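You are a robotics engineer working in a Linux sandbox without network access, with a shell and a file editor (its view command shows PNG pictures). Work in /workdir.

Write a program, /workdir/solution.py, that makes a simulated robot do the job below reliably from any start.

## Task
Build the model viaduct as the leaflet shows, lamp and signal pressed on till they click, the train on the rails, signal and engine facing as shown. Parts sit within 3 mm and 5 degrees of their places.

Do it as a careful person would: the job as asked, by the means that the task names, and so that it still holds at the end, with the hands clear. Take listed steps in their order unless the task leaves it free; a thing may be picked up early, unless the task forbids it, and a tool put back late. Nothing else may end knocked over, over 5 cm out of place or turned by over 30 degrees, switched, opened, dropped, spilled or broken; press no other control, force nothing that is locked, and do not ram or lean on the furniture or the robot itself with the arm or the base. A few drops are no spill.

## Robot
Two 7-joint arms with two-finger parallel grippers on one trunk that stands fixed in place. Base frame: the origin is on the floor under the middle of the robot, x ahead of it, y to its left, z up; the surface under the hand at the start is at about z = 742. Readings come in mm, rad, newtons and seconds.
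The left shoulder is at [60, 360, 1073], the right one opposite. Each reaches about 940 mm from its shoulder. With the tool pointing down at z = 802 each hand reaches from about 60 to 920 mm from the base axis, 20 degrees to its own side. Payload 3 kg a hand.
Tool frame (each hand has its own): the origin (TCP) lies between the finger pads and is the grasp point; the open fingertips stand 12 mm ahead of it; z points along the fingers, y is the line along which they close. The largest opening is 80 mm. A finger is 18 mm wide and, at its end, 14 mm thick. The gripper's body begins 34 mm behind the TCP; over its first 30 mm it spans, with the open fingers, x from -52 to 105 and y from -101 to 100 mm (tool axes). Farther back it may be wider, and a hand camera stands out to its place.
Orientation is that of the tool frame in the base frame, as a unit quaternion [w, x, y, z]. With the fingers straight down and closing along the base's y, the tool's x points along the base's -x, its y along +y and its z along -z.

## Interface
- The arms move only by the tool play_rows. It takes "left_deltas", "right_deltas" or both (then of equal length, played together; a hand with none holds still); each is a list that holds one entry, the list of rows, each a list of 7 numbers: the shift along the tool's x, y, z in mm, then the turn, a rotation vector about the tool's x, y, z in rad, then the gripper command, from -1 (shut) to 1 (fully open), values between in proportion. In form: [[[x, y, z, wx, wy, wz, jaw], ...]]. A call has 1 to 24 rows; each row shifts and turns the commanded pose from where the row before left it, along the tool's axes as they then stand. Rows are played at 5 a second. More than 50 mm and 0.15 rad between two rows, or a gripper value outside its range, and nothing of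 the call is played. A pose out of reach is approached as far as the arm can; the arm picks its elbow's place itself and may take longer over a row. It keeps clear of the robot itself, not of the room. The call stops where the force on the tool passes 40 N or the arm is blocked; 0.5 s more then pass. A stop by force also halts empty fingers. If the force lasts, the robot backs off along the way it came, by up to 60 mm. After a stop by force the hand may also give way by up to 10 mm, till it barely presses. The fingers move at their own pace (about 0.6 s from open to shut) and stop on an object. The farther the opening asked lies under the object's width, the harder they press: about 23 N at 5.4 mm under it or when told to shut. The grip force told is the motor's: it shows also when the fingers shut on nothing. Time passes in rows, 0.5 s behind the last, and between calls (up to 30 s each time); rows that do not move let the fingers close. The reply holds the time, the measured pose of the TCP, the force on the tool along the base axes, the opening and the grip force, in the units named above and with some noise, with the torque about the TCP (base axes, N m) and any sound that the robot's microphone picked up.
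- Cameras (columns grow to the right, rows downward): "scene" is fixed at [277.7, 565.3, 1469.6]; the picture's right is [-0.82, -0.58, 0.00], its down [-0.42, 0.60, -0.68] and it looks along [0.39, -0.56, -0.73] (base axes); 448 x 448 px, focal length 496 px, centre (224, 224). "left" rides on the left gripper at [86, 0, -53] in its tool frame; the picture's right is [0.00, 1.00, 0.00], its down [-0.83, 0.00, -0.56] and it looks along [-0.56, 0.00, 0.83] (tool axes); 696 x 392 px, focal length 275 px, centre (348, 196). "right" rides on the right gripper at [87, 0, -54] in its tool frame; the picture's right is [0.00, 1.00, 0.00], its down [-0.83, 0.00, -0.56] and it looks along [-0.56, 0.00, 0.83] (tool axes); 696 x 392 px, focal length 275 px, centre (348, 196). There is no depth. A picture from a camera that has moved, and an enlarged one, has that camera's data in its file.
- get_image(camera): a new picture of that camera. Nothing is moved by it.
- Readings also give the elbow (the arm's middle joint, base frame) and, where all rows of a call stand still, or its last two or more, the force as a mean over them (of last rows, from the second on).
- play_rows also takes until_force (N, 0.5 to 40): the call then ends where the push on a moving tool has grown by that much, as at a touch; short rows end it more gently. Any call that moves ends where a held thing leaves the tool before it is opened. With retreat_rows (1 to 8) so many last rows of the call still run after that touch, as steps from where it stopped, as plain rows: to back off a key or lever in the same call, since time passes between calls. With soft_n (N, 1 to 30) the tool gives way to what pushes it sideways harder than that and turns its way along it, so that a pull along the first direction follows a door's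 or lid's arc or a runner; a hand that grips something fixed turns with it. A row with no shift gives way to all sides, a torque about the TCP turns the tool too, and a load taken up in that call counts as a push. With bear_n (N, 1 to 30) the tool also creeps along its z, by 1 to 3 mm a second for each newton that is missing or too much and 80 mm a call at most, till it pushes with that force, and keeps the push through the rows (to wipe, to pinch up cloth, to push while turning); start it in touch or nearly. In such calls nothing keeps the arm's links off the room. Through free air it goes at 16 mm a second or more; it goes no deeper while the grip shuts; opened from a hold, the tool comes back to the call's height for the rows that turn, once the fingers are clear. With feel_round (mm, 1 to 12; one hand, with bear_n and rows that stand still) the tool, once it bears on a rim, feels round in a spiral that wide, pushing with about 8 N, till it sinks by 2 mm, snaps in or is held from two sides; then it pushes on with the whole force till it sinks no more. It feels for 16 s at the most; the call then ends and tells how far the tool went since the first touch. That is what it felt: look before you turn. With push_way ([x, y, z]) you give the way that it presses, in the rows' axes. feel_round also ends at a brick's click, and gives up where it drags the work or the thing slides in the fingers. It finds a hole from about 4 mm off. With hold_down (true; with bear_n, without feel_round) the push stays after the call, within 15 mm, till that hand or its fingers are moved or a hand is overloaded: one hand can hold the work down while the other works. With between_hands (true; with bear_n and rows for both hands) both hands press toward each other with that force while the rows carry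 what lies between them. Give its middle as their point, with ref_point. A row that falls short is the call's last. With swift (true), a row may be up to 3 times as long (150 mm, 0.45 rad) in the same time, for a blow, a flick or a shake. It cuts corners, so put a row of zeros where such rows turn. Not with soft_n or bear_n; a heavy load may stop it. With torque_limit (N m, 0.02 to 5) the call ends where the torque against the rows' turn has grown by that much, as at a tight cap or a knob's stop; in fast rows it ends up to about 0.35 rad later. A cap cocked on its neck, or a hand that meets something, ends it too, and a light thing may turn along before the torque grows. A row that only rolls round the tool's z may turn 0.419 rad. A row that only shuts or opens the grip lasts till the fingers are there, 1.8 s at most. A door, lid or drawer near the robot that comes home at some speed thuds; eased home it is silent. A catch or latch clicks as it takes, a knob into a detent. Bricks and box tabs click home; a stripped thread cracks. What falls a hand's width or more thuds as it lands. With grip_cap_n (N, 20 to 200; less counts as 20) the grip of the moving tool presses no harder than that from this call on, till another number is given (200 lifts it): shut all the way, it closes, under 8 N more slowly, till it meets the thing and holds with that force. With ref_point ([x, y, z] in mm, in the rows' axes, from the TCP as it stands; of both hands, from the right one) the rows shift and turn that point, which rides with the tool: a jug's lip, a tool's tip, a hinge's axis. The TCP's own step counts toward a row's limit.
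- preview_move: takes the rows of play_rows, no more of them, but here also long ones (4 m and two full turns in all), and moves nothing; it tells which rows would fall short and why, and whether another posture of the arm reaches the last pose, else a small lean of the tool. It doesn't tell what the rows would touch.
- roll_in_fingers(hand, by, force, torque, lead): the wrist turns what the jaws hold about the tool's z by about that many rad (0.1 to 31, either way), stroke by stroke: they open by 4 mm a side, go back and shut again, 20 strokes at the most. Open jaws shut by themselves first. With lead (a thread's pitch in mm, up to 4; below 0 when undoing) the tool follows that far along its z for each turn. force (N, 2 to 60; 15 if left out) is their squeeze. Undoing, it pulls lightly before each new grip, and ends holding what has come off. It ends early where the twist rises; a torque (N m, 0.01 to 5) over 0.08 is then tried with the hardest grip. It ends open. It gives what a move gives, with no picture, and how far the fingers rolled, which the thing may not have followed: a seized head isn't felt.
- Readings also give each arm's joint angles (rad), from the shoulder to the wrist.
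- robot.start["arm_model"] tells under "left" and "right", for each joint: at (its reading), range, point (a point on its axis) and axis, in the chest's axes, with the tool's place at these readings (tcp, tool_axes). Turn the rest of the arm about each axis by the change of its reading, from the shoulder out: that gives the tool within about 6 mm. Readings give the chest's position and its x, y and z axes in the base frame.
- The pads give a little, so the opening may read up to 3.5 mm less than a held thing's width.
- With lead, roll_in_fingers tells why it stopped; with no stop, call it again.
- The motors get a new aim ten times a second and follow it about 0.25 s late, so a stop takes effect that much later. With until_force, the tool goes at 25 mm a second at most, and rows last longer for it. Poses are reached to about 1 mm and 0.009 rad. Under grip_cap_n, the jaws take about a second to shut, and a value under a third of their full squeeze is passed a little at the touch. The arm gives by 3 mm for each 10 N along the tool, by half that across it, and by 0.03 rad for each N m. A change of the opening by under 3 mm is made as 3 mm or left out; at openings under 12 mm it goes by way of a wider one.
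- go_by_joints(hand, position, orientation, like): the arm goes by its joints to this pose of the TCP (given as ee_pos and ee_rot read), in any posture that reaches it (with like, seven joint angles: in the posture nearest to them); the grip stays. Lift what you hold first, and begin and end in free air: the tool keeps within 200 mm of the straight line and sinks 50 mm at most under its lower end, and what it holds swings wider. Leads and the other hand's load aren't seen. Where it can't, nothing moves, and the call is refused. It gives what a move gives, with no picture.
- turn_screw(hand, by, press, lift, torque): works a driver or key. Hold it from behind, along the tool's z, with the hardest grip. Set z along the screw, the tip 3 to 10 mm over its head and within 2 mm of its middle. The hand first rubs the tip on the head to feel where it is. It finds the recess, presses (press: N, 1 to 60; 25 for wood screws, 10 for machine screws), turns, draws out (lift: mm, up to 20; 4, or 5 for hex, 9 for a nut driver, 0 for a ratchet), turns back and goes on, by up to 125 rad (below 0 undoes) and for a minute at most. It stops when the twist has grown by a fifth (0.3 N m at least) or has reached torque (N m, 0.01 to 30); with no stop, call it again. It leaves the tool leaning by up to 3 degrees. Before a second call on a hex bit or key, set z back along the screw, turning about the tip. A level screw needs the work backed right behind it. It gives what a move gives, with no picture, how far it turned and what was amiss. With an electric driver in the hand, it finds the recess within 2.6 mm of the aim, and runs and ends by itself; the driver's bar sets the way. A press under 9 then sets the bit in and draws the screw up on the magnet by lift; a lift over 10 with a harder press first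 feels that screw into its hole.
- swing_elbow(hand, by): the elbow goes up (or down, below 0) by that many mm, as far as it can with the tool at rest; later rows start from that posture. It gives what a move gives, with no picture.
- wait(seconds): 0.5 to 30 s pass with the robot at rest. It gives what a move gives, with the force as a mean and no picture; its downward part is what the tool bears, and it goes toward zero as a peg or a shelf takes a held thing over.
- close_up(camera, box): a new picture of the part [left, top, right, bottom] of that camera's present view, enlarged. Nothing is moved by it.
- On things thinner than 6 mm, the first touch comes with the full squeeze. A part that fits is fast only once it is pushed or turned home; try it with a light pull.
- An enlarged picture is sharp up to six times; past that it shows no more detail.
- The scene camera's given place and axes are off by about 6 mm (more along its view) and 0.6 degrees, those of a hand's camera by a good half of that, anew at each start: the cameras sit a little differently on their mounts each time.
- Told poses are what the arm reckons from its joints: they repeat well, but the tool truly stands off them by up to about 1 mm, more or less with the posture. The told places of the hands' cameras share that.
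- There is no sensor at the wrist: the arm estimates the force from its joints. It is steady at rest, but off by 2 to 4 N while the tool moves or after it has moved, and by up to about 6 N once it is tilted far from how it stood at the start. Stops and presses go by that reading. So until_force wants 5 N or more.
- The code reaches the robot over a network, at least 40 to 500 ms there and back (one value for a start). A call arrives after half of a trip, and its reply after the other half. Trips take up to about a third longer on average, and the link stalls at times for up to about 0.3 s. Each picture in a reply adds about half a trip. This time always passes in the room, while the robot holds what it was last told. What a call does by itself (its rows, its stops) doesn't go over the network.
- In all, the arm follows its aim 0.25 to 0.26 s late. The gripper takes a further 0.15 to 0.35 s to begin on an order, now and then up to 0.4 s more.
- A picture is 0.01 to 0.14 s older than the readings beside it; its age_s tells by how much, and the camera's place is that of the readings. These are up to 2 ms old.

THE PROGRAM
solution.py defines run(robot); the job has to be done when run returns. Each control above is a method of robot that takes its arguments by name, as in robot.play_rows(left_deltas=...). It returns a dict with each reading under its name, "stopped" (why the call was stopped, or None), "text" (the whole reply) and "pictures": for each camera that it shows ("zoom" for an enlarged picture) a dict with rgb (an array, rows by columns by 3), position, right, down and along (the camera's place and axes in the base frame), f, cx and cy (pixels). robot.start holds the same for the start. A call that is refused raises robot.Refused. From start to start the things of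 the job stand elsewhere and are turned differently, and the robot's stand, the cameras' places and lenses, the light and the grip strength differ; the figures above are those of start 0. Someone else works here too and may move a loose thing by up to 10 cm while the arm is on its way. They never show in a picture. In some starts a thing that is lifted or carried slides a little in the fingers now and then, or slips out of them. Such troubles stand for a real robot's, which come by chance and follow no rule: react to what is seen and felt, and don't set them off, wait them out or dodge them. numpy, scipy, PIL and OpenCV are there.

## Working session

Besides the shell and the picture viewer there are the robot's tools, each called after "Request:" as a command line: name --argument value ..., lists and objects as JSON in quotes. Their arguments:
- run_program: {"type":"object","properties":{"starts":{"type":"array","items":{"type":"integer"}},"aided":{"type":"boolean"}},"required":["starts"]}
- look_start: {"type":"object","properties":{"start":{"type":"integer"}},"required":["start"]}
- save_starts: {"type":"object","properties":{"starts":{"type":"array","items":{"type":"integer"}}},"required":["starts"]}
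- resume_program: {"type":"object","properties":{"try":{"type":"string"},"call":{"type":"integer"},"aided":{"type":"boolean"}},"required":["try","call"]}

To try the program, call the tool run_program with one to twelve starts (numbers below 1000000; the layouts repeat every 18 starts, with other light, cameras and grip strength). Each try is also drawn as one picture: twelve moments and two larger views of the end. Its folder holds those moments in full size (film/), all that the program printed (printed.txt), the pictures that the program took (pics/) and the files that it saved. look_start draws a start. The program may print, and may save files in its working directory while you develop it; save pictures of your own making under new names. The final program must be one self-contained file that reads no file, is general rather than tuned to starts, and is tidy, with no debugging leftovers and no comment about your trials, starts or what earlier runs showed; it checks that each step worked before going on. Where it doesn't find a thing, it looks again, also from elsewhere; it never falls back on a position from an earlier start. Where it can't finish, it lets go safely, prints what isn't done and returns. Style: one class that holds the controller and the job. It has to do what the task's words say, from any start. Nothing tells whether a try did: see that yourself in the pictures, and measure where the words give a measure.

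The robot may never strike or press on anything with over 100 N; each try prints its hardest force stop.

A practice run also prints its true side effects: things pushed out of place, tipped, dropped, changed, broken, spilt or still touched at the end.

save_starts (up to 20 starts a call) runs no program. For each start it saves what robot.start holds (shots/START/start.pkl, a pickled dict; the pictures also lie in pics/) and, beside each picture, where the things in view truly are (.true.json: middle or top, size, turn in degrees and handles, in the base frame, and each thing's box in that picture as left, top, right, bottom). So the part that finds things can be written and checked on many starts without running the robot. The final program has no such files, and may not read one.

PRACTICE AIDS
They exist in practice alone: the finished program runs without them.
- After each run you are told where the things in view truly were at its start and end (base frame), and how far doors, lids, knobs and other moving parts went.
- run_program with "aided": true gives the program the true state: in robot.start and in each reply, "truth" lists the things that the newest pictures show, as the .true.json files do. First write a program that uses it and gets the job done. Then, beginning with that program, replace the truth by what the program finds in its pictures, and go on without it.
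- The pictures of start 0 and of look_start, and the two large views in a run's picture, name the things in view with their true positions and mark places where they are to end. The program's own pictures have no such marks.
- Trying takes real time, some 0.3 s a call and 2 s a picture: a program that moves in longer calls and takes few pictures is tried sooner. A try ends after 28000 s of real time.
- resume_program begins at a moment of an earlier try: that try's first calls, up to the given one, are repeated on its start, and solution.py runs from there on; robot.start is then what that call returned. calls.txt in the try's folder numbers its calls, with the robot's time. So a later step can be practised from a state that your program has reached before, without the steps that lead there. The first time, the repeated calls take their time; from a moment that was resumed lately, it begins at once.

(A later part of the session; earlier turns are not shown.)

View /workdir/v/scenes0.png

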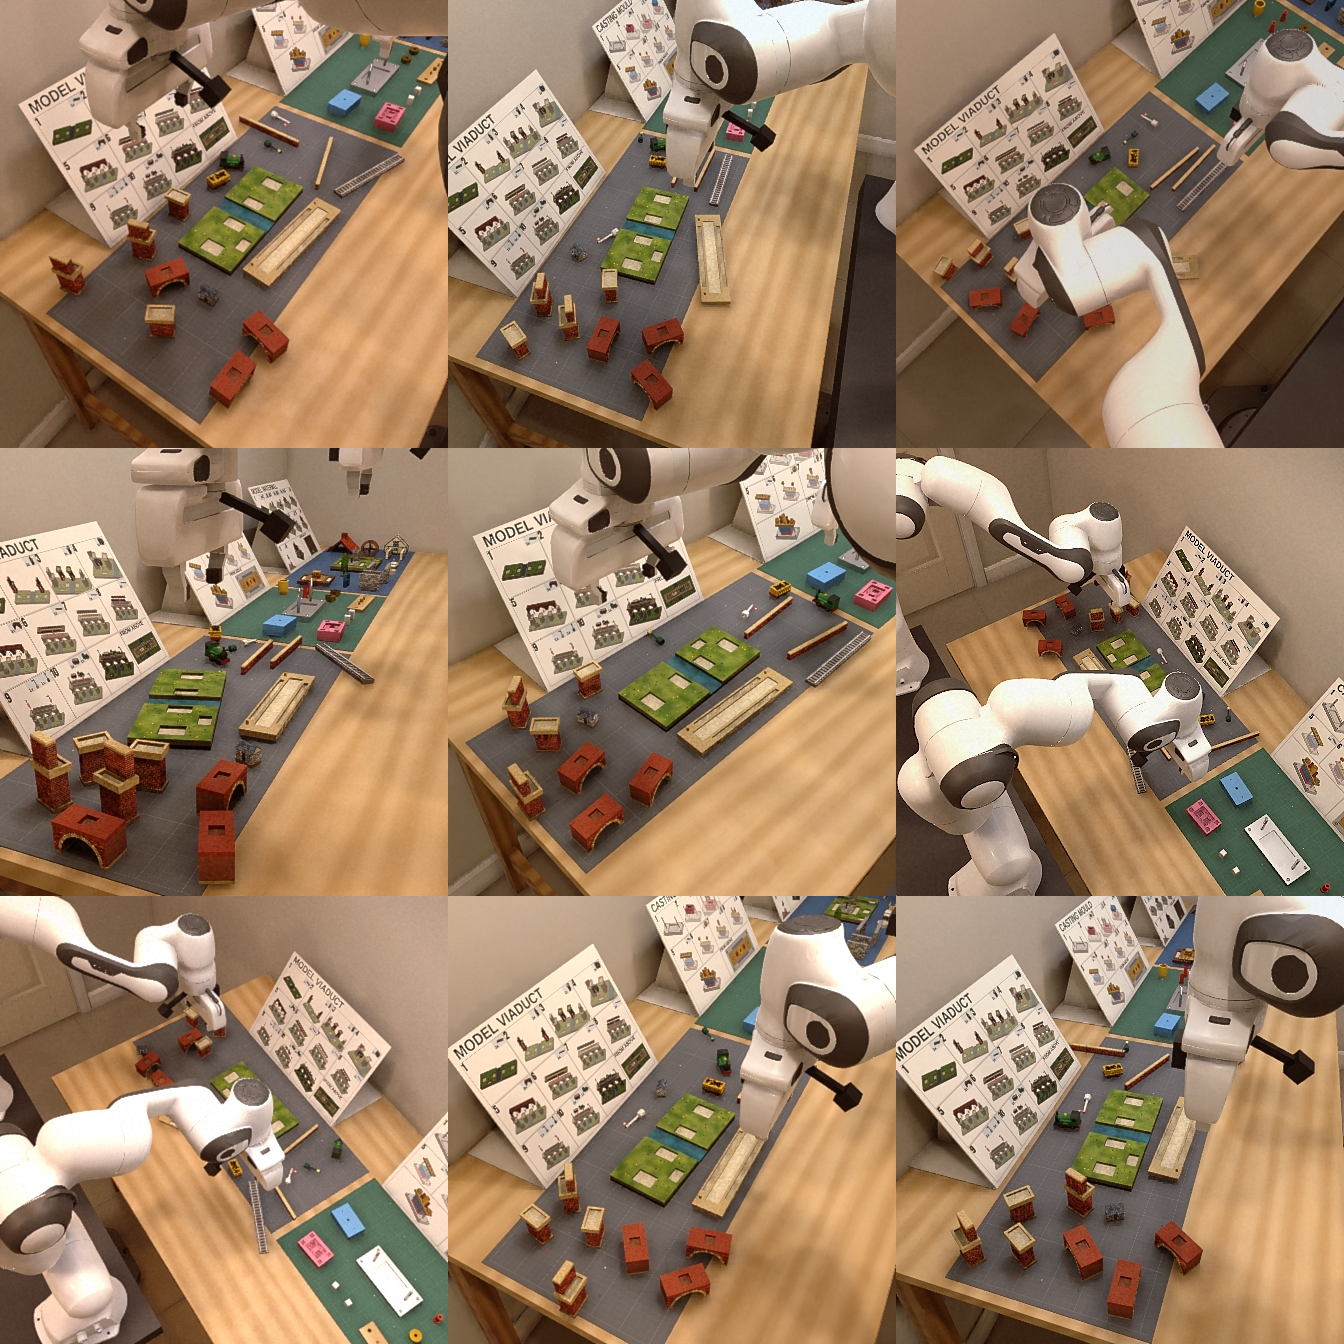

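View /workdir/v/scenes1.png

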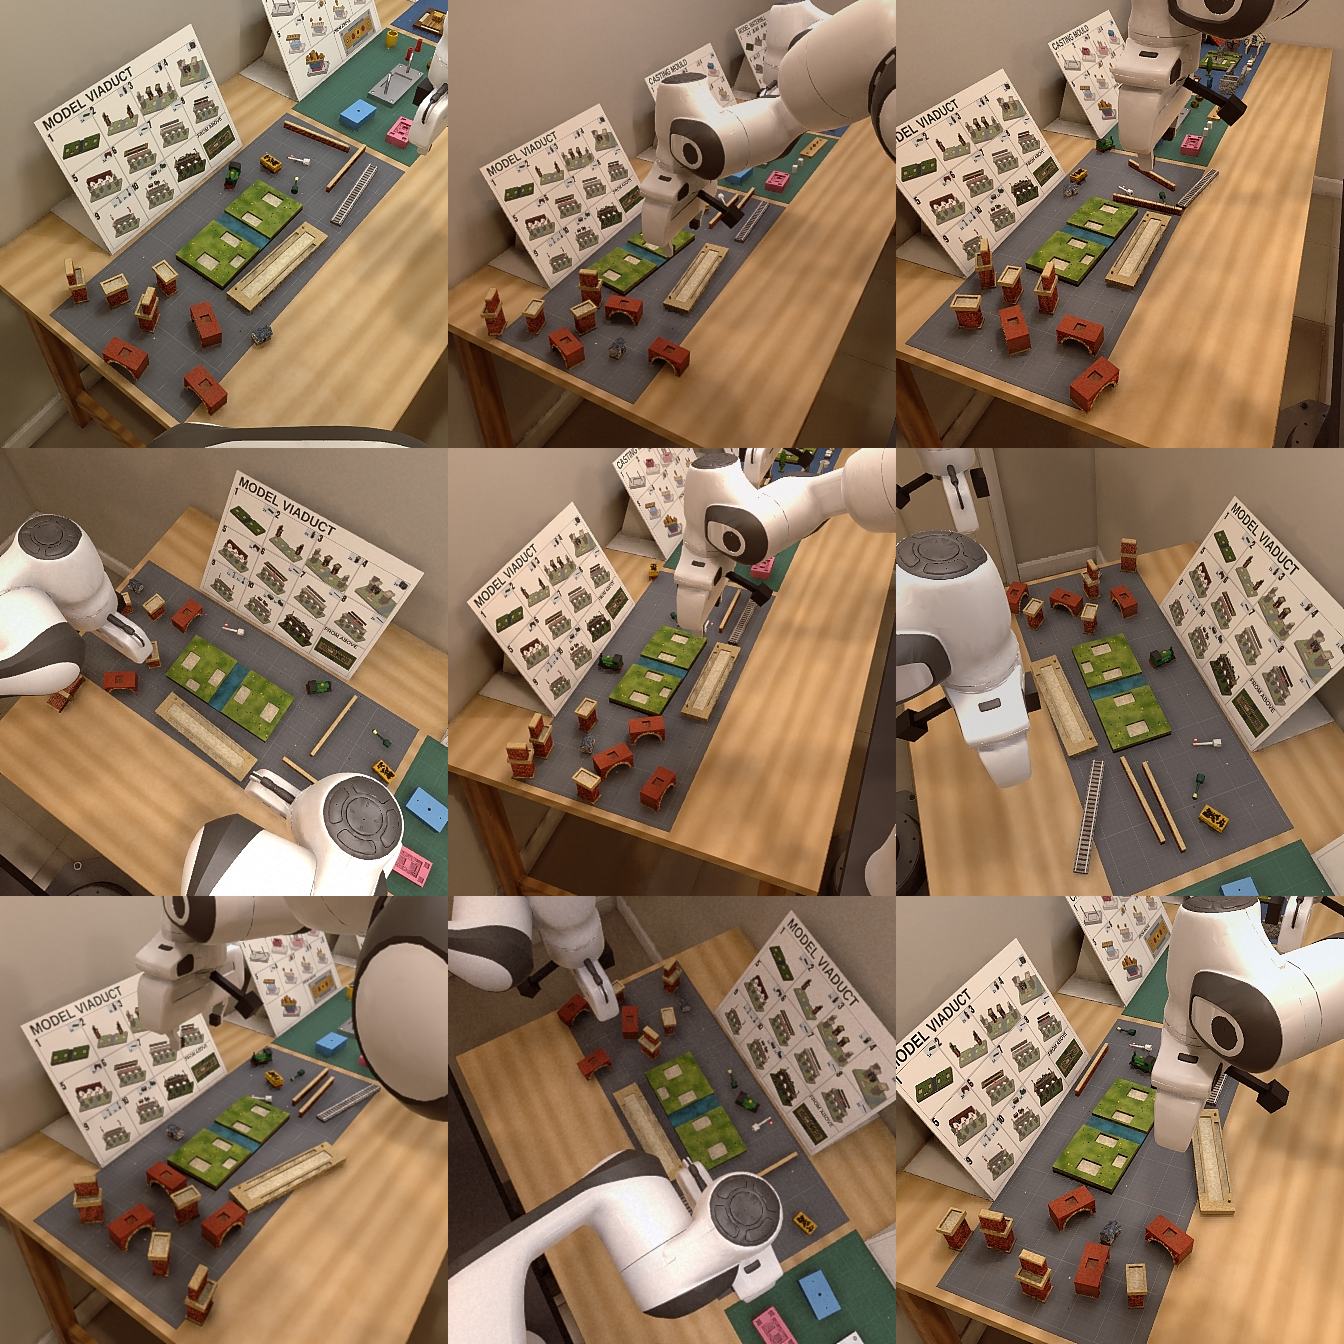

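```bash
cd /workdir; cat > lib0.py <<'E'
import numpy as np, pickle, cv2
from scipy.spatial.transform import Rotation as Rot
from PIL import Image
def qmat(q): return Rot.from_quat([q[1],q[2],q[3],q[0]]).as_matrix()
def matq(R):
    q=Rot.from_matrix(R).as_quat(); return [float(q[3]),float(q[0]),float(q[1]),float(q[2])]
DOWN=np.diag([-1.,1,-1])
def rz(a): return Rot.from_rotvec([0,0,np.radians(a)]).as_matrix()
def ry(a): return Rot.from_rotvec([0,np.radians(a),0]).as_matrix()
def rx(a): return Rot.from_rotvec([np.radians(a),0,0]).as_matrix()
class Ex:
    def __init__(s,robot):
        s.r=robot; s.last=robot.start; s.jaw={'left':1.,'right':1.}; s.pics={}
    def pose(s,h): return np.array(s.last[h+'_ee_pos']),qmat(s.last[h+'_ee_rot'])
    def move(s,h,p,R,jaw=None,step=40,**kw):
        p0,R0=s.pose(h); p=np.array(p,float)
        if jaw is not None: s.jaw[h]=jaw
        rv=Rot.from_matrix(R0.T@R).as_rotvec()
        n=int(max(1,np.ceil(np.linalg.norm(p-p0)/step),np.ceil(np.linalg.norm(rv)/0.14)))
        rows=[];Rc=R0
        for i in range(n):
            rows.append([*map(float,Rc.T@(p-p0)/n),*map(float,rv/n),s.jaw[h]]); Rc=Rc@Rot.from_rotvec(rv/n).as_matrix()
        for i in range(0,n,24):
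            s.last=s.r.play_rows(**{h+'_deltas':[rows[i:i+24]]},**kw)
        print('move',h,p.round(1),'->',s.last[h+'_ee_pos'],s.last['stopped'],list(s.last['pictures']))
        return s.last
    def snap(s,name,h,box=None):
        r=s.r.get_image(camera=h) if box is None else s.r.close_up(camera=h,box=box)
        pic=list(r['pictures'].values())[0]; s.pics[name]=pic; 
        print(name,list(r['pictures']),pic['rgb'].shape,pic['f'],pic['cx'],pic['cy'],r.get('time'))
        return r
    def save(s): pickle.dump(s.pics,open('pics.pkl','wb'))
E
cat lib0.py > solution.py; cat >> solution.py <<'E'
def run(robot):
    e=Ex(robot)
    print(robot.start.get('truth'))
    R=ry(-25)@DOWN
    e.move('left',[680,0,1000],R)
    print(e.last['text'])
    r=e.snap('a','left'); print(r['text']); print(r.keys())
    for i,x in enumerate([170,290,410]):
        for j,y in enumerate([40,130,220]):
            r=e.snap(f'z{i}{j}','left',[x,y,x+130,y+100])
    print(r['text'])
    e.save()
E
```

```text
(no output)
```

Request:
run_program --starts '[0]' --aided true

```text
start 0: the program ran to its end; ended at 3 s after 11 calls; force stops 0; side effects: none; picture: runs/003_start0/film.png
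truly, at the start (base frame, mm): scenic river base middle [643.0, -15.0, 750.0], turned -90.0 degrees; tall brick abutment middle [797.0, 299.0, 789.0], turned 100.0 degrees; brick pier middle [609.0, 278.0, 771.0], turned -57.0 degrees; long brick parapet middle [586.0, -254.0, 751.0], turned -73.0 degrees; tall brick abutment middle [744.0, 169.0, 789.0], turned 107.0 degrees; brick pier middle [754.0, 53.0, 771.0], turned -85.0 degrees; long brick parapet middle [750.0, -282.0, 751.0], turned -3.0 degrees; brick arch middle [463.0, 289.0, 762.0], turned 89.0 degrees; brick arch middle [462.0, 199.0, 761.0], turned 165.0 degrees; brick arch middle [663.0, 199.0, 762.0], turned 60.0 degrees; viaduct deck middle [528.0, -16.0, 753.0], turned -95.0 degrees; railway track middle [486.0, -277.0, 748.0], turned -108.0 degrees; model steam engine middle [751.0, -131.0, 762.0], turned -152.0 degrees; model coal wagon middle [741.0, -65.0, 756.0], turned -110.0 degrees; model lineside hut middle [585.0, 182.0, 757.0], turned 4.0 degrees; model lamp post middle [708.0, -238.0, 748.0], turned 172.0 degrees
truly, at the end (base frame, mm): scenic river base middle [643.0, -15.0, 750.0], turned -90.0 degrees; tall brick abutment middle [797.0, 299.0, 789.0], turned 100.0 degrees; brick pier middle [609.0, 278.0, 771.0], turned -57.0 degrees; long brick parapet middle [586.0, -254.0, 751.0], turned -73.0 degrees; tall brick abutment middle [744.0, 169.0, 789.0], turned 107.0 degrees; brick pier middle [754.0, 53.0, 771.0], turned -85.0 degrees; long brick parapet middle [750.0, -282.0, 751.0], turned -3.0 degrees; brick arch middle [463.0, 289.0, 762.0], turned 89.0 degrees; brick arch middle [462.0, 199.0, 761.0], turned 165.0 degrees; brick arch middle [663.0, 199.0, 762.0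], turned 60.0 degrees; viaduct deck middle [528.0, -16.0, 753.0], turned -95.0 degrees; railway track middle [486.0, -277.0, 748.0], turned -108.0 degrees; model steam engine middle [751.0, -131.0, 762.0], turned -152.0 degrees; model coal wagon middle [741.0, -65.0, 756.0], turned -110.0 degrees; model lineside hut middle [585.0, 182.0, 757.0], turned 4.0 degrees; model lamp post middle [708.0, -238.0, 748.0], turned 172.0 degrees
[740.0, 782.0]}, {'name': 'brick arch', 'centre': [663.0, 199.0, 762.0], 'size': [69.0, 36.0, 40.0], 'yaw': 60.0, 'tilt': 0, 'foot_top_z': [742.0, 782.0]}, {'name': 'viaduct deck', 'centre': [528.0, -16.0, 753.0], 'size': [242.0, 58.0, 22.0], 'yaw': -95.0, 'tilt': 0, 'foot_top_z': [742.0, 764.0]}, {'name': 'railway track', 'centre': [486.0, -277.0, 748.0], 'size': [200.0, 24.0, 12.0], 'yaw': -108.0, 'tilt': 0, 'foot_top_z': [742.0, 753.0]}, {'name': 'model steam engine', 'centre': [751.0, -131.0, 762.0], 'size': [54.0, 25.0, 39.0], 'yaw': -152.0, 'tilt': 0, 'foot_top_z': [742.0, 781.0]}, {'name': 'model coal wagon', 'centre': [741.0, -65.0, 756.0], 'size': [44.0, 24.0, 27.0], 'yaw': -110.0, 'tilt': 0, 'foot_top_z': [742.0, 769.0]}, {'name': 'model lineside hut', 'centre': [585.0, 182.0, 757.0], 'size': [30.0, 20.0, 31.0], 'yaw': 4.0, 'tilt': 0, 'foot_top_z': [742.0, 773.0]}, {'name': 'model lamp post', 'centre': [708.0, -238.0, 748.0], 'size': [15.0, 15.0, 49.0], 'yaw': 172.0, 'tilt': 94, 'foot_top_z': [739.0, 758.0]}]
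move left [ 680.    0. 1000.] -> [679.6, 0.2, 1000.3] None []
time: 1.6
left_ee_pos: [679.6, 0.2, 1000.3]
left_ee_rot: [0.217, -0.002, 0.976, 0.001]
left_force: [1.1, -0.2, -0.1]
left_wrist_torque: [-0.09, 0.0, -0.3]
left_finger_gap: 80.0
left_finger_force: 0.1
left_joint angles: [0.51, 0.426, 0.044, 1.785, -0.44, 0.597, 0.874]
left_elbow: [238.3, 257.1, 1327.1]
right_ee_pos: [533.5, -370.0, 1004.6]
right_ee_rot: [0.001, 0.0, 1.0, 0.0]
right_force: [1.0, 0.2, -1.0]
right_wrist_torque: [-0.06, 0.03, -0.05]
right_finger_gap: 80.0
right_finger_force: 0.1
right_joint angles: [-0.028, -0.134, 0.007, 2.409, 0.0, 0.866, -0.021]
right_elbow: [98.9, -361.0, 1396.9]
left joints allow a turn about the tool's z of: [4.712, -1.92]
chest position: [-0.2, 0.2, 1073.1]
chest axes: [[1.0, 0.0, 0.0001], [0.0, 1.0, -0.0002], [-0.0001, 0.0002, 1.0]]
a ['left'] (392, 696, 3) 274.7 348.0 196.0 None
taken
dict_keys(['stopped', 'text', 'taken', 'truth', 'pictures'])
z00 ['zoom'] (392, 696, 3) 1076.7 791.0 611.5 None
z01 ['zoom'] (392, 696, 3) 1076.7 791.0 258.7 None
z02 ['zoom'] (392, 696, 3) 1076.7 791.0 -94.1 None
z10 ['zoom'] (392, 696, 3) 1076.7 320.6 611.5 None
z11 ['zoom'] (392, 696, 3) 1076.7 320.6 258.7 None
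z12 ['zoom'] (392, 696, 3) 1076.7 320.6 -94.1 None
z20 ['zoom'] (392, 696, 3) 1076.7 -149.8 611.5 None
z21 ['zoom'] (392, 696, 3) 1076.7 -149.8 258.7 None
z22 ['zoom'] (392, 696, 3) 1076.7 -149.8 -94.1 None
3.92 times; it has an f, cx and cy of its own
```

```bash
cd /workdir; ls -R runs/003_start0 | head -70; cat runs/003_start0/calls.txt; python3 - <<'E'
import pickle,numpy as np
from PIL import Image
P=pickle.load(open('/workdir/runs/003_start0/pics.pkl','rb'))
Image.fromarray(P['a']['rgb'][::-1,::-1]).resize((1392,784),Image.LANCZOS).save('/workdir/v/a.png')
E
```

```text
runs/003_start0:
calls.txt
film
film.png
pics
pics.pkl
printed.txt
solution.py

runs/003_start0/film:
00_0s.png
01_0s.png
02_0s.png
03_0s.png
04_0s.png
05_0s.png
06_3s.png
07_3s.png
08_3s.png
09_3s.png
10_3s.png
11_3s.png

runs/003_start0/pics:
000_left.json
000_left.png
000_right.json
000_right.png
000_scene.json
000_scene.png
002_left.json
002_left.png
003_zoom.json
003_zoom.png
004_zoom.json
004_zoom.png
005_zoom.json
005_zoom.png
006_zoom.json
006_zoom.png
007_zoom.json
007_zoom.png
008_zoom.json
008_zoom.png
009_zoom.json
009_zoom.png
010_zoom.json
010_zoom.png
011_zoom.json
011_zoom.png
1 1.6 s play_rows
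2 1.6 s get_image
3 1.8 s close_up
4 1.9 s close_up
5 2.0 s close_up
6 2.1 s close_up
7 2.2 s close_up
8 2.3 s close_up
9 2.4 s close_up
10 2.5 s close_up
11 2.6 s close_up
```

View /workdir/v/a.png

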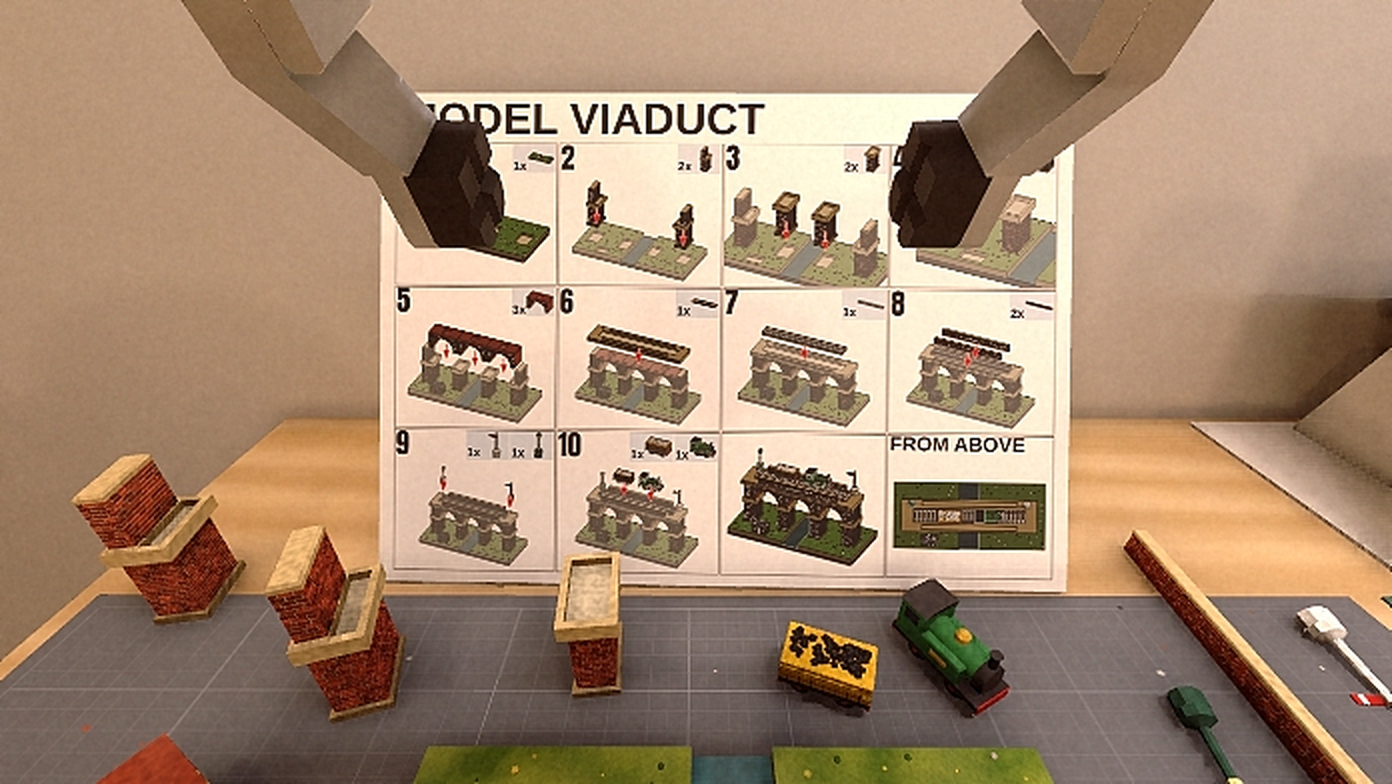

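```bash
cd /workdir; cat >> lib0.py <<'E'
def proj(pic,p):
    d=np.asarray(p,float)-pic['position']
    return np.array([pic['cx']+pic['f']*(d@pic['right'])/(d@pic['along']),pic['cy']+pic['f']*(d@pic['down'])/(d@pic['along'])])
CAMP=np.array([86.,0,-53]); CAMA=np.array([-0.5617,0,0.8273])
def lookpose(target,yaw,tilt,dist):
    # tilt: camera's angle from straight down, looking along heading yaw
    R=rz(yaw)@ry(-(tilt-34.2))@DOWN
    cam=np.array(target,float)-dist*(R@CAMA)
    return cam-R@CAMP,R
E
cat lib0.py > solution.py; cat >> solution.py <<'E'
def run(robot):
    e=Ex(robot)
    R=ry(-35)@DOWN
    e.move('left',[700,-10,1020],R)
    e.snap('a','left')
    e.move('left',[700,-10,980],ry(-45)@DOWN)
    e.snap('b','left')
    for i in range(3):
        for j in range(4):
            pass
    e.move('left',[680,0,1000],ry(-25)@DOWN)
    xs=[395,557,723,888,1055]; ys=[143,288,432,578]
    for i in range(1,3):
        for j in range(4):
            e.snap(f'p{i*4+j+1}','left',[696-xs[j+1]/2,392-ys[i+1]/2,696-xs[j]/2,392-ys[i]/2])
    e.move('left',[680,0,1000],ry(-42)@DOWN)
    e.snap('c','left')
    for j,x in enumerate([160,250,340,420]):
        e.snap(f't{j}','left',[x,110,x+110,220])
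    e.save()
E
```

```text
(no output)
```

Request:
run_program --starts '[0]'

```text
start 0: the program ran to its end; ended at 7 s after 19 calls; force stops 0; side effects: none; picture: runs/004_start0/film.png
truly, at the start (base frame, mm): scenic river base middle [643.0, -15.0, 750.0], turned -90.0 degrees; tall brick abutment middle [797.0, 299.0, 789.0], turned 100.0 degrees; brick pier middle [609.0, 278.0, 771.0], turned -57.0 degrees; long brick parapet middle [586.0, -254.0, 751.0], turned -73.0 degrees; tall brick abutment middle [744.0, 169.0, 789.0], turned 107.0 degrees; brick pier middle [754.0, 53.0, 771.0], turned -85.0 degrees; long brick parapet middle [750.0, -282.0, 751.0], turned -3.0 degrees; brick arch middle [463.0, 289.0, 762.0], turned 89.0 degrees; brick arch middle [462.0, 199.0, 761.0], turned 165.0 degrees; brick arch middle [663.0, 199.0, 762.0], turned 60.0 degrees; viaduct deck middle [528.0, -16.0, 753.0], turned -95.0 degrees; railway track middle [486.0, -277.0, 748.0], turned -108.0 degrees; model steam engine middle [751.0, -131.0, 762.0], turned -152.0 degrees; model coal wagon middle [741.0, -65.0, 756.0], turned -110.0 degrees; model lineside hut middle [585.0, 182.0, 757.0], turned 4.0 degrees; model lamp post middle [708.0, -238.0, 748.0], turned 172.0 degrees
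truly, at the end (base frame, mm): scenic river base middle [643.0, -15.0, 750.0], turned -90.0 degrees; tall brick abutment middle [797.0, 299.0, 789.0], turned 100.0 degrees; brick pier middle [609.0, 278.0, 771.0], turned -57.0 degrees; long brick parapet middle [586.0, -254.0, 751.0], turned -73.0 degrees; tall brick abutment middle [744.0, 169.0, 789.0], turned 107.0 degrees; brick pier middle [754.0, 53.0, 771.0], turned -85.0 degrees; long brick parapet middle [750.0, -282.0, 751.0], turned -3.0 degrees; brick arch middle [463.0, 289.0, 762.0], turned 89.0 degrees; brick arch middle [462.0, 199.0, 761.0], turned 165.0 degrees; brick arch middle [663.0, 199.0, 762.0], turned 60.0 degrees; viaduct deck middle [528.0, -16.0, 753.0], turned -95.0 degrees; railway track middle [486.0, -277.0, 748.0], turned -108.0 degrees; model steam engine middle [751.0, -131.0, 762.0], turned -152.0 degrees; model coal wagon middle [741.0, -65.0, 756.0], turned -110.0 degrees; model lineside hut middle [585.0, 182.0, 757.0], turned 4.0 degrees; model lamp post middle [708.0, -238.0, 748.0], turned 172.0 degrees
move left [ 700.  -10. 1020.] -> [700.3, -9.3, 1021.1] None []
a ['left'] (392, 696, 3) 274.7 348.0 196.0 None
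move left [700. -10. 980.] -> [699.0, -11.0, 978.8] None []
b ['left'] (392, 696, 3) 274.7 348.0 196.0 None
move left [ 680.    0. 1000.] -> [680.6, 0.2, 1000.1] None []
p5 ['zoom'] (392, 696, 3) 1495.4 -250.9 108.9 None
p6 ['zoom'] (392, 696, 3) 1495.4 195.6 108.9 None
p7 ['zoom'] (392, 696, 3) 1495.4 646.1 108.9 None
p8 ['zoom'] (392, 696, 3) 1495.4 1098.0 108.9 None
p9 ['zoom'] (392, 696, 3) 1475.0 -242.7 499.4 None
p10 ['zoom'] (392, 696, 3) 1475.0 197.6 499.4 None
p11 ['zoom'] (392, 696, 3) 1475.0 642.0 499.4 None
p12 ['zoom'] (392, 696, 3) 1475.0 1087.7 499.4 None
move left [ 680.    0. 1000.] -> [679.6, -0.2, 1000.6] None []
c ['left'] (392, 696, 3) 274.7 348.0 196.0 None
t0 ['zoom'] (392, 696, 3) 978.8 822.0 306.5 None
t1 ['zoom'] (392, 696, 3) 978.8 501.2 306.5 None
t2 ['zoom'] (392, 696, 3) 978.8 180.5 306.5 None
t3 ['zoom'] (392, 696, 3) 978.8 -104.6 306.5 None
```

```bash
cd /workdir; python3 - <<'E'
import pickle,numpy as np
from PIL import Image
P=pickle.load(open('/workdir/runs/004_start0/pics.pkl','rb'))
f=lambda n:P[n]['rgb'][::-1,::-1]
Image.fromarray(np.vstack([np.hstack([f(f'p{i}')[:,120:576] for i in r]) for r in ((5,6,7),(8,9,10))])).save('/workdir/v/a.png')
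Image.fromarray(np.vstack([np.hstack([f('p11'),f('p12')]),np.hstack([f('t2'),f('t0')])])).save('/workdir/v/b.png')
E
```

```text
(no output)
```

View /workdir/v/a.png

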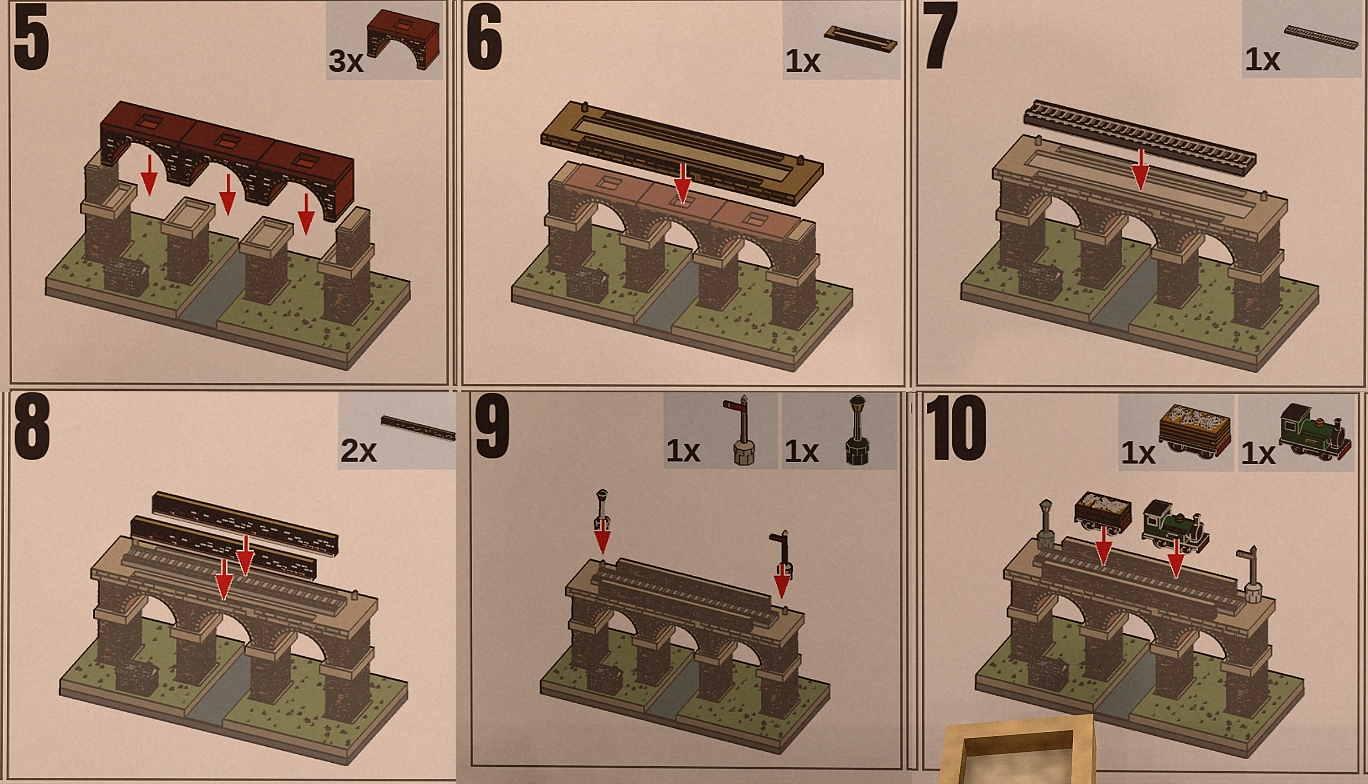

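View /workdir/v/b.png

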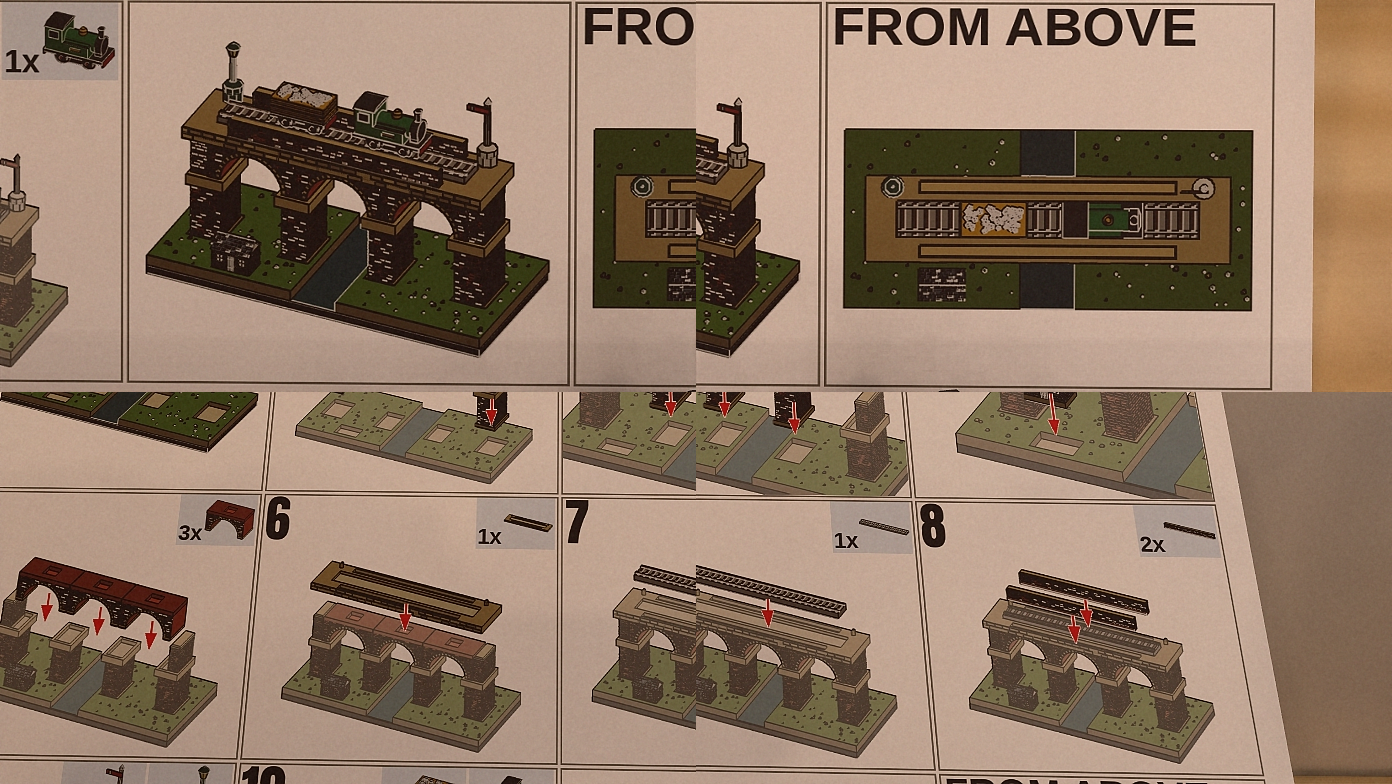

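```bash
cd /workdir; python3 - <<'E'
import json
for s in range(18):
    t=json.load(open(f'shots/{s}/pics/000_scene.true.json'))['things']
    names=set()
    for c in ('scene','left','right'):
        names|={x['name'] for x in json.load(open(f'shots/{s}/pics/000_{c}.true.json'))['things']}
    g=lambda n:[(int(x['centre'][0]),int(x['centre'][1]),int(x['yaw']),x['tilt']) for x in t if n in x['name']]
    print(s,len(t),len(names),'base',g('base'),'deck',g('deck'),'lamp',g('lamp'),'sig',g('signal'),'hut',g('hut'),'eng',g('engine'))
E
cat lib0.py > solution.py; cat >> solution.py <<'E'
def run(robot):
    e=Ex(robot)
    def view(name,h,t,yaw,tilt,dist,half):
        p,R=lookpose(t,yaw,tilt,dist)
        e.move(h,p,R)
        pic=e.snap(name+'_full',h)['pictures'][h]
        u=proj(pic,t); w=half*pic['f']/dist
        e.snap(name,h,[u[0]-w*1.77,u[1]-w,u[0]+w*1.77,u[1]+w])
    e.move('left',[680,0,1000],ry(-10)@DOWN)
    e.move('left',[720,60,1060],ry(-20)@DOWN)
    pic=e.snap('top','left')['pictures']['left']
    for j,y in enumerate([100,15,-70,-140]):
        u=proj(pic,[925,y,940]); e.snap(f't{j}','left',[u[0]-60,u[1]-45,u[0]+60,u[1]+45])
    view('base_top','left',[643,-15,758],0,0,300,80)
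    view('base_obl','left',[643,-15,758],0,45,260,70)
    view('deck_top','left',[528,-16,760],0,0,300,75)
    view('deck_obl','left',[528,-16,755],0,60,260,75)
    view('deck_end','left',[538,90,755],-20,65,200,30)
    view('abut_a','left',[744,169,789],17,60,260,55)
    view('abut_b','left',[744,169,789],-73,60,260,55)
    view('abut_t','left',[744,169,800],17,0,260,35)
    view('pier_a','left',[609,278,771],33,65,230,40)
    view('pier_b','left',[609,278,771],-57,65,230,40)
    view('pier_t','left',[609,278,800],33,0,230,30)
    view('arch_a','left',[663,199,762],-30,65,230,35)
    view('arch_t','left',[663,199,782],-30,0,230,30)
    view('hut_a','left',[585,182,757],4,65,230,25)
    view('hut_b','left',[585,182,757],-86,65,230,25)
    view('hut_t','left',[585,182,757],4,0,230,25)
    e.move('left',[500,350,1050],DOWN)
    view('eng_a','right',[751,-131,762],-62,65,200,28)
    view('eng_t','right',[751,-131,762],-62,0,220,25)
    view('eng_b','right',[751,-131,762],28,65,200,28)
    view('wag_a','right',[741,-65,756],-20,65,200,25)
    view('wag_b','right',[741,-65,756],70,65,200,25)
    view('lamp_t','right',[708,-238,748],82,0,200,22)
    view('lamp_a','right',[708,-238,748],82,60,200,22)
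    view('lamp_b','right',[708,-238,748],-8,60,200,22)
    view('sig_t','right',[735,-345,748],0,0,200,45)
    view('sig_a','right',[735,-345,748],-90,55,200,35)
    view('sig_b','right',[735,-345,748],0,60,200,35)
    view('par_a','right',[586,-254,751],17,60,220,55)
    view('trk_t','right',[486,-277,748],-18,0,240,62)
    view('trk_a','right',[486,-277,748],-18,55,240,62)
    e.save()
E
```

```text
0 16 11 base [(643, -15, -90, 0)] deck [(528, -16, -95, 0)] lamp [(708, -238, 172, 94)] sig [] hut [(585, 182, 4, 0)] eng [(751, -131, -152, 0)]
1 16 11 base [(620, -82, -86, 0)] deck [(463, -63, -68, 1)] lamp [(781, -419, -71, 94)] sig [] hut [(734, 35, -25, 0)] eng [(710, -389, -139, 0)]
2 16 11 base [(743, -65, -90, 0)] deck [(559, -52, -135, 1)] lamp [(834, -293, 86, 94)] sig [] hut [(677, 143, -13, 0)] eng [(851, -194, 66, 0)]
3 16 11 base [(671, -27, -73, 0)] deck [(525, -91, -89, 0)] lamp [(710, -303, 53, 94)] sig [] hut [(513, 95, -22, 0)] eng [(702, -245, 148, 0)]
4 16 11 base [(640, 75, 93, 0)] deck [(521, 83, -91, 0)] lamp [(773, 46, 180, 90)] sig [] hut [(686, 287, 19, 0)] eng [(590, -294, -4, 0)]
5 16 11 base [(643, -15, -90, 0)] deck [(535, 0, -87, 0)] lamp [(780, -281, 52, 94)] sig [] hut [(563, 207, -157, 0)] eng [(721, -209, -152, 0)]
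6 16 11 base [(707, -87, -86, 0)] deck [(527, -78, -60, 1)] lamp [(720, -353, -58, 94)] sig [] hut [(526, 261, 153, 0)] eng [(810, -347, 41, 0)]
7 16 11 base [(735, 39, -94, 0)] deck [(613, 35, -90, 0)] lamp [(838, -328, 146, 94)] sig [] hut [(839, -90, -64, 0)] eng [(754, -231, 127, 0)]
8 16 11 base [(687, -72, -88, 0)] deck [(572, -105, 88, 0)] lamp [(777, -406, -75, 94)] sig [] hut [(635, 124, 29, 0)] eng [(802, -70, 8, 0)]
9 16 11 base [(743, -65, -90, 0)] deck [(632, -43, -93, 0)] lamp [(734, -248, -62, 94)] sig [] hut [(563, 105, -111, 7)] eng [(850, -169, 113, 0)]
10 16 11 base [(787, -58, 83, 0)] deck [(632, -50, -85, 0)] lamp [(796, -260, 90, 94)] sig [] hut [(659, 230, 93, 0)] eng [(830, -344, 115, 0)]
11 16 11 base [(685, 95, -95, 0)] deck [(563, 85, -90, 0)] lamp [(575, -106, 118, 94)] sig [] hut [(796, -52, -126, 0)] eng [(808, -295, -113, 5)]
12 16 11 base [(735, 5, -90, 0)] deck [(613, -16, -94, 0)] lamp [(830, -333, 77, 94)] sig [] hut [(815, 337, 94, 0)] eng [(848, -162, -47, 0)]
13 16 11 base [(642, 31, -93, 0)] deck [(520, 25, -90, 0)] lamp [(673, -149, 133, 94)] sig [] hut [(691, 296, 103, 0)] eng [(752, 63, 4, 0)]
14 16 11 base [(718, -116, -91, 0)] deck [(598, -111, -87, 0)] lamp [(773, -371, -132, 94)] sig [] hut [(790, 238, -46, 0)] eng [(833, -79, 9, 0)]
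15 16 11 base [(693, -65, -90, 0)] deck [(540, -42, -109, 0)] lamp [(702, -354, 83, 94)] sig [] hut [(795, -3, 177, 0)] eng [(808, -354, 58, 0)]
16 16 11 base [(628, -70, -92, 0)] deck [(513, -65, -90, 0)] lamp [(747, -41, 75, 94)] sig [] hut [(745, 182, -104, 0)] eng [(742, -114, -58, 0)]
17 16 11 base [(661, -132, -94, 0)] deck [(472, -133, 111, 1)] lamp [(760, -447, -7, 94)] sig [] hut [(581, 87, -102, 0)] eng [(677, -334, -14, 0)]
```

Request:
run_program --starts '[0]'

```text
start 0: the program ran to its end; ended at 93 s after 98 calls; force stops 0; side effects: none; picture: runs/005_start0/film.png
truly, at the start (base frame, mm): scenic river base middle [643.0, -15.0, 750.0], turned -90.0 degrees; tall brick abutment middle [797.0, 299.0, 789.0], turned 100.0 degrees; brick pier middle [609.0, 278.0, 771.0], turned -57.0 degrees; long brick parapet middle [586.0, -254.0, 751.0], turned -73.0 degrees; tall brick abutment middle [744.0, 169.0, 789.0], turned 107.0 degrees; brick pier middle [754.0, 53.0, 771.0], turned -85.0 degrees; long brick parapet middle [750.0, -282.0, 751.0], turned -3.0 degrees; brick arch middle [463.0, 289.0, 762.0], turned 89.0 degrees; brick arch middle [462.0, 199.0, 761.0], turned 165.0 degrees; brick arch middle [663.0, 199.0, 762.0], turned 60.0 degrees; viaduct deck middle [528.0, -16.0, 753.0], turned -95.0 degrees; railway track middle [486.0, -277.0, 748.0], turned -108.0 degrees; model steam engine middle [751.0, -131.0, 762.0], turned -152.0 degrees; model coal wagon middle [741.0, -65.0, 756.0], turned -110.0 degrees; model lineside hut middle [585.0, 182.0, 757.0], turned 4.0 degrees; model lamp post middle [708.0, -238.0, 748.0], turned 172.0 degrees
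truly, at the end (base frame, mm): scenic river base middle [643.0, -15.0, 750.0], turned -90.0 degrees; tall brick abutment middle [797.0, 299.0, 789.0], turned 100.0 degrees; brick pier middle [609.0, 278.0, 771.0], turned -57.0 degrees; long brick parapet middle [586.0, -254.0, 751.0], turned -73.0 degrees; tall brick abutment middle [744.0, 169.0, 789.0], turned 107.0 degrees; brick pier middle [754.0, 53.0, 771.0], turned -85.0 degrees; long brick parapet middle [750.0, -282.0, 751.0], turned -3.0 degrees; brick arch middle [463.0, 289.0, 762.0], turned 89.0 degrees; brick arch middle [462.0, 199.0, 761.0], turned 165.0 degrees; brick arch middle [663.0, 199.0, 762.0], turned 60.0 degrees; viaduct deck middle [528.0, -16.0, 753.0], turned -95.0 degrees; railway track middle [486.0, -277.0, 748.0], turned -108.0 degrees; model steam engine middle [751.0, -131.0, 762.0], turned -152.0 degrees; model coal wagon middle [741.0, -65.0, 756.0], turned -110.0 degrees; model lineside hut middle [585.0, 182.0, 757.0], turned 4.0 degrees; model lamp post middle [708.0, -238.0, 748.0], turned 172.0 degrees
move right [713.3 -60.2 845.1] -> [712.0, -59.4, 844.4] None []
eng_a_full ['right'] (392, 696, 3) 274.7 348.0 196.0 None
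eng_a ['zoom'] (392, 696, 3) 1400.2 347.2 192.2 None
move right [ 770.5 -167.6  889.8] -> [770.3, -167.7, 891.4] None []
eng_t_full ['right'] (392, 696, 3) 274.7 348.0 196.0 None
eng_t ['zoom'] (392, 696, 3) 1725.5 350.8 202.3 None
move right [ 680.2 -168.7  845.1] -> [680.6, -168.6, 844.5] None []
eng_b_full ['right'] (392, 696, 3) 274.7 348.0 196.0 None
eng_b ['zoom'] (392, 696, 3) 1400.2 345.7 192.7 None
move right [665.6 -37.6 839.1] -> [666.3, -37.5, 838.8] None []
wag_a_full ['right'] (392, 696, 3) 274.7 348.0 196.0 None
wag_a ['zoom'] (392, 696, 3) 1567.3 351.7 192.9 None
move right [ 713.6 -140.4  839.1] -> [712.5, -140.3, 840.1] None []
wag_b_full ['right'] (392, 696, 3) 274.7 348.0 196.0 None
wag_b ['zoom'] (392, 696, 3) 1567.3 352.0 202.6 None
move right [ 713.8 -197.   855.8] -> [714.3, -196.5, 855.4] None []
lamp_t_full ['right'] (392, 696, 3) 274.7 348.0 196.0 None
lamp_t ['zoom'] (392, 696, 3) 1782.7 344.8 197.9 None
move right [ 697.9 -310.   837.8] -> [698.4, -309.2, 837.4] None []
lamp_a_full ['right'] (392, 696, 3) 274.7 348.0 196.0 None
lamp_a ['zoom'] (392, 696, 3) 1779.7 347.4 184.7 None
move right [ 636.  -227.9  837.8] -> [636.6, -228.5, 838.8] None []
lamp_b_full ['right'] (392, 696, 3) 274.7 348.0 196.0 None
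lamp_b ['zoom'] (392, 696, 3) 1779.7 347.0 207.3 None
move right [ 776.4 -345.   855.8] -> [759.9, -332.3, 852.3] None []
sig_t_full ['right'] (392, 696, 3) 274.7 348.0 196.0 None
sig_t ['zoom'] (392, 696, 3) 871.1 402.9 173.8 None
move right [ 735.  -280.4  843.8] -> [735.0, -279.8, 844.5] None []
sig_a_full ['right'] (392, 696, 3) 274.7 348.0 196.0 None
sig_a ['zoom'] (392, 696, 3) 1119.3 352.9 196.8 None
move right [ 662.3 -345.   837.8] -> [662.4, -344.9, 838.1] None []
sig_b_full ['right'] (392, 696, 3) 274.7 348.0 196.0 None
sig_b ['zoom'] (392, 696, 3) 1119.3 342.7 193.6 None
move right [ 500.  -280.3  850.8] -> [499.8, -279.9, 851.8] None []
par_a_full ['right'] (392, 696, 3) 274.7 348.0 196.0 None
par_a ['zoom'] (392, 696, 3) 784.2 348.3 197.6 None
move right [ 525.4 -289.8  895.8] -> [525.2, -289.3, 896.0] None []
trk_t_full ['right'] (392, 696, 3) 274.7 348.0 196.0 None
trk_t ['zoom'] (392, 696, 3) 758.3 347.4 196.0 None
move right [ 393.4 -246.9  866.7] -> [394.1, -247.5, 866.2] None []
trk_a_full ['right'] (392, 696, 3) 274.7 348.0 196.0 None
trk_a ['zoom'] (392, 696, 3) 758.8 348.8 197.0 None
```

```bash
cd /workdir; cat > sheet.py <<'E'
import pickle,sys,numpy as np,cv2
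from PIL import Image
def sheet(P,names,cols,out,crop=None,flip=True,scale=1):
    ims=[]
    for n in names:
        a=P[n]['rgb'] if isinstance(P[n],dict) else P[n]
        a=np.ascontiguousarray(a[::-1,::-1] if flip else a).copy()
        if crop: a=np.ascontiguousarray(a[:,crop[0]:crop[1]])
        if scale!=1: a=cv2.resize(a,None,fx=scale,fy=scale,interpolation=cv2.INTER_AREA)
        cv2.putText(a,str(n),(4,14),0,0.5,(255,255,0),1)
        ims.append(a)
    while len(ims)%cols: ims.append(np.zeros_like(ims[0]))
    Image.fromarray(np.vstack([np.hstack(ims[i:i+cols]) for i in range(0,len(ims),cols)])).save(out)
E
python3 - <<'E'
from sheet import *
P=pickle.load(open('/workdir/runs/005_start0/pics.pkl','rb'))
sheet(P,['base_top','base_obl','deck_top','deck_obl','deck_end','trk_a'],2,'v/a.png')
sheet(P,['abut_a','abut_b','abut_t','pier_a','pier_b','pier_t','hut_a','hut_b','hut_t'],3,'v/b.png',crop=(120,576))
sheet(P,['t0','t1','t2','t3'],2,'v/c.png',scale=0.7)
E
```

```text
(no output)
```

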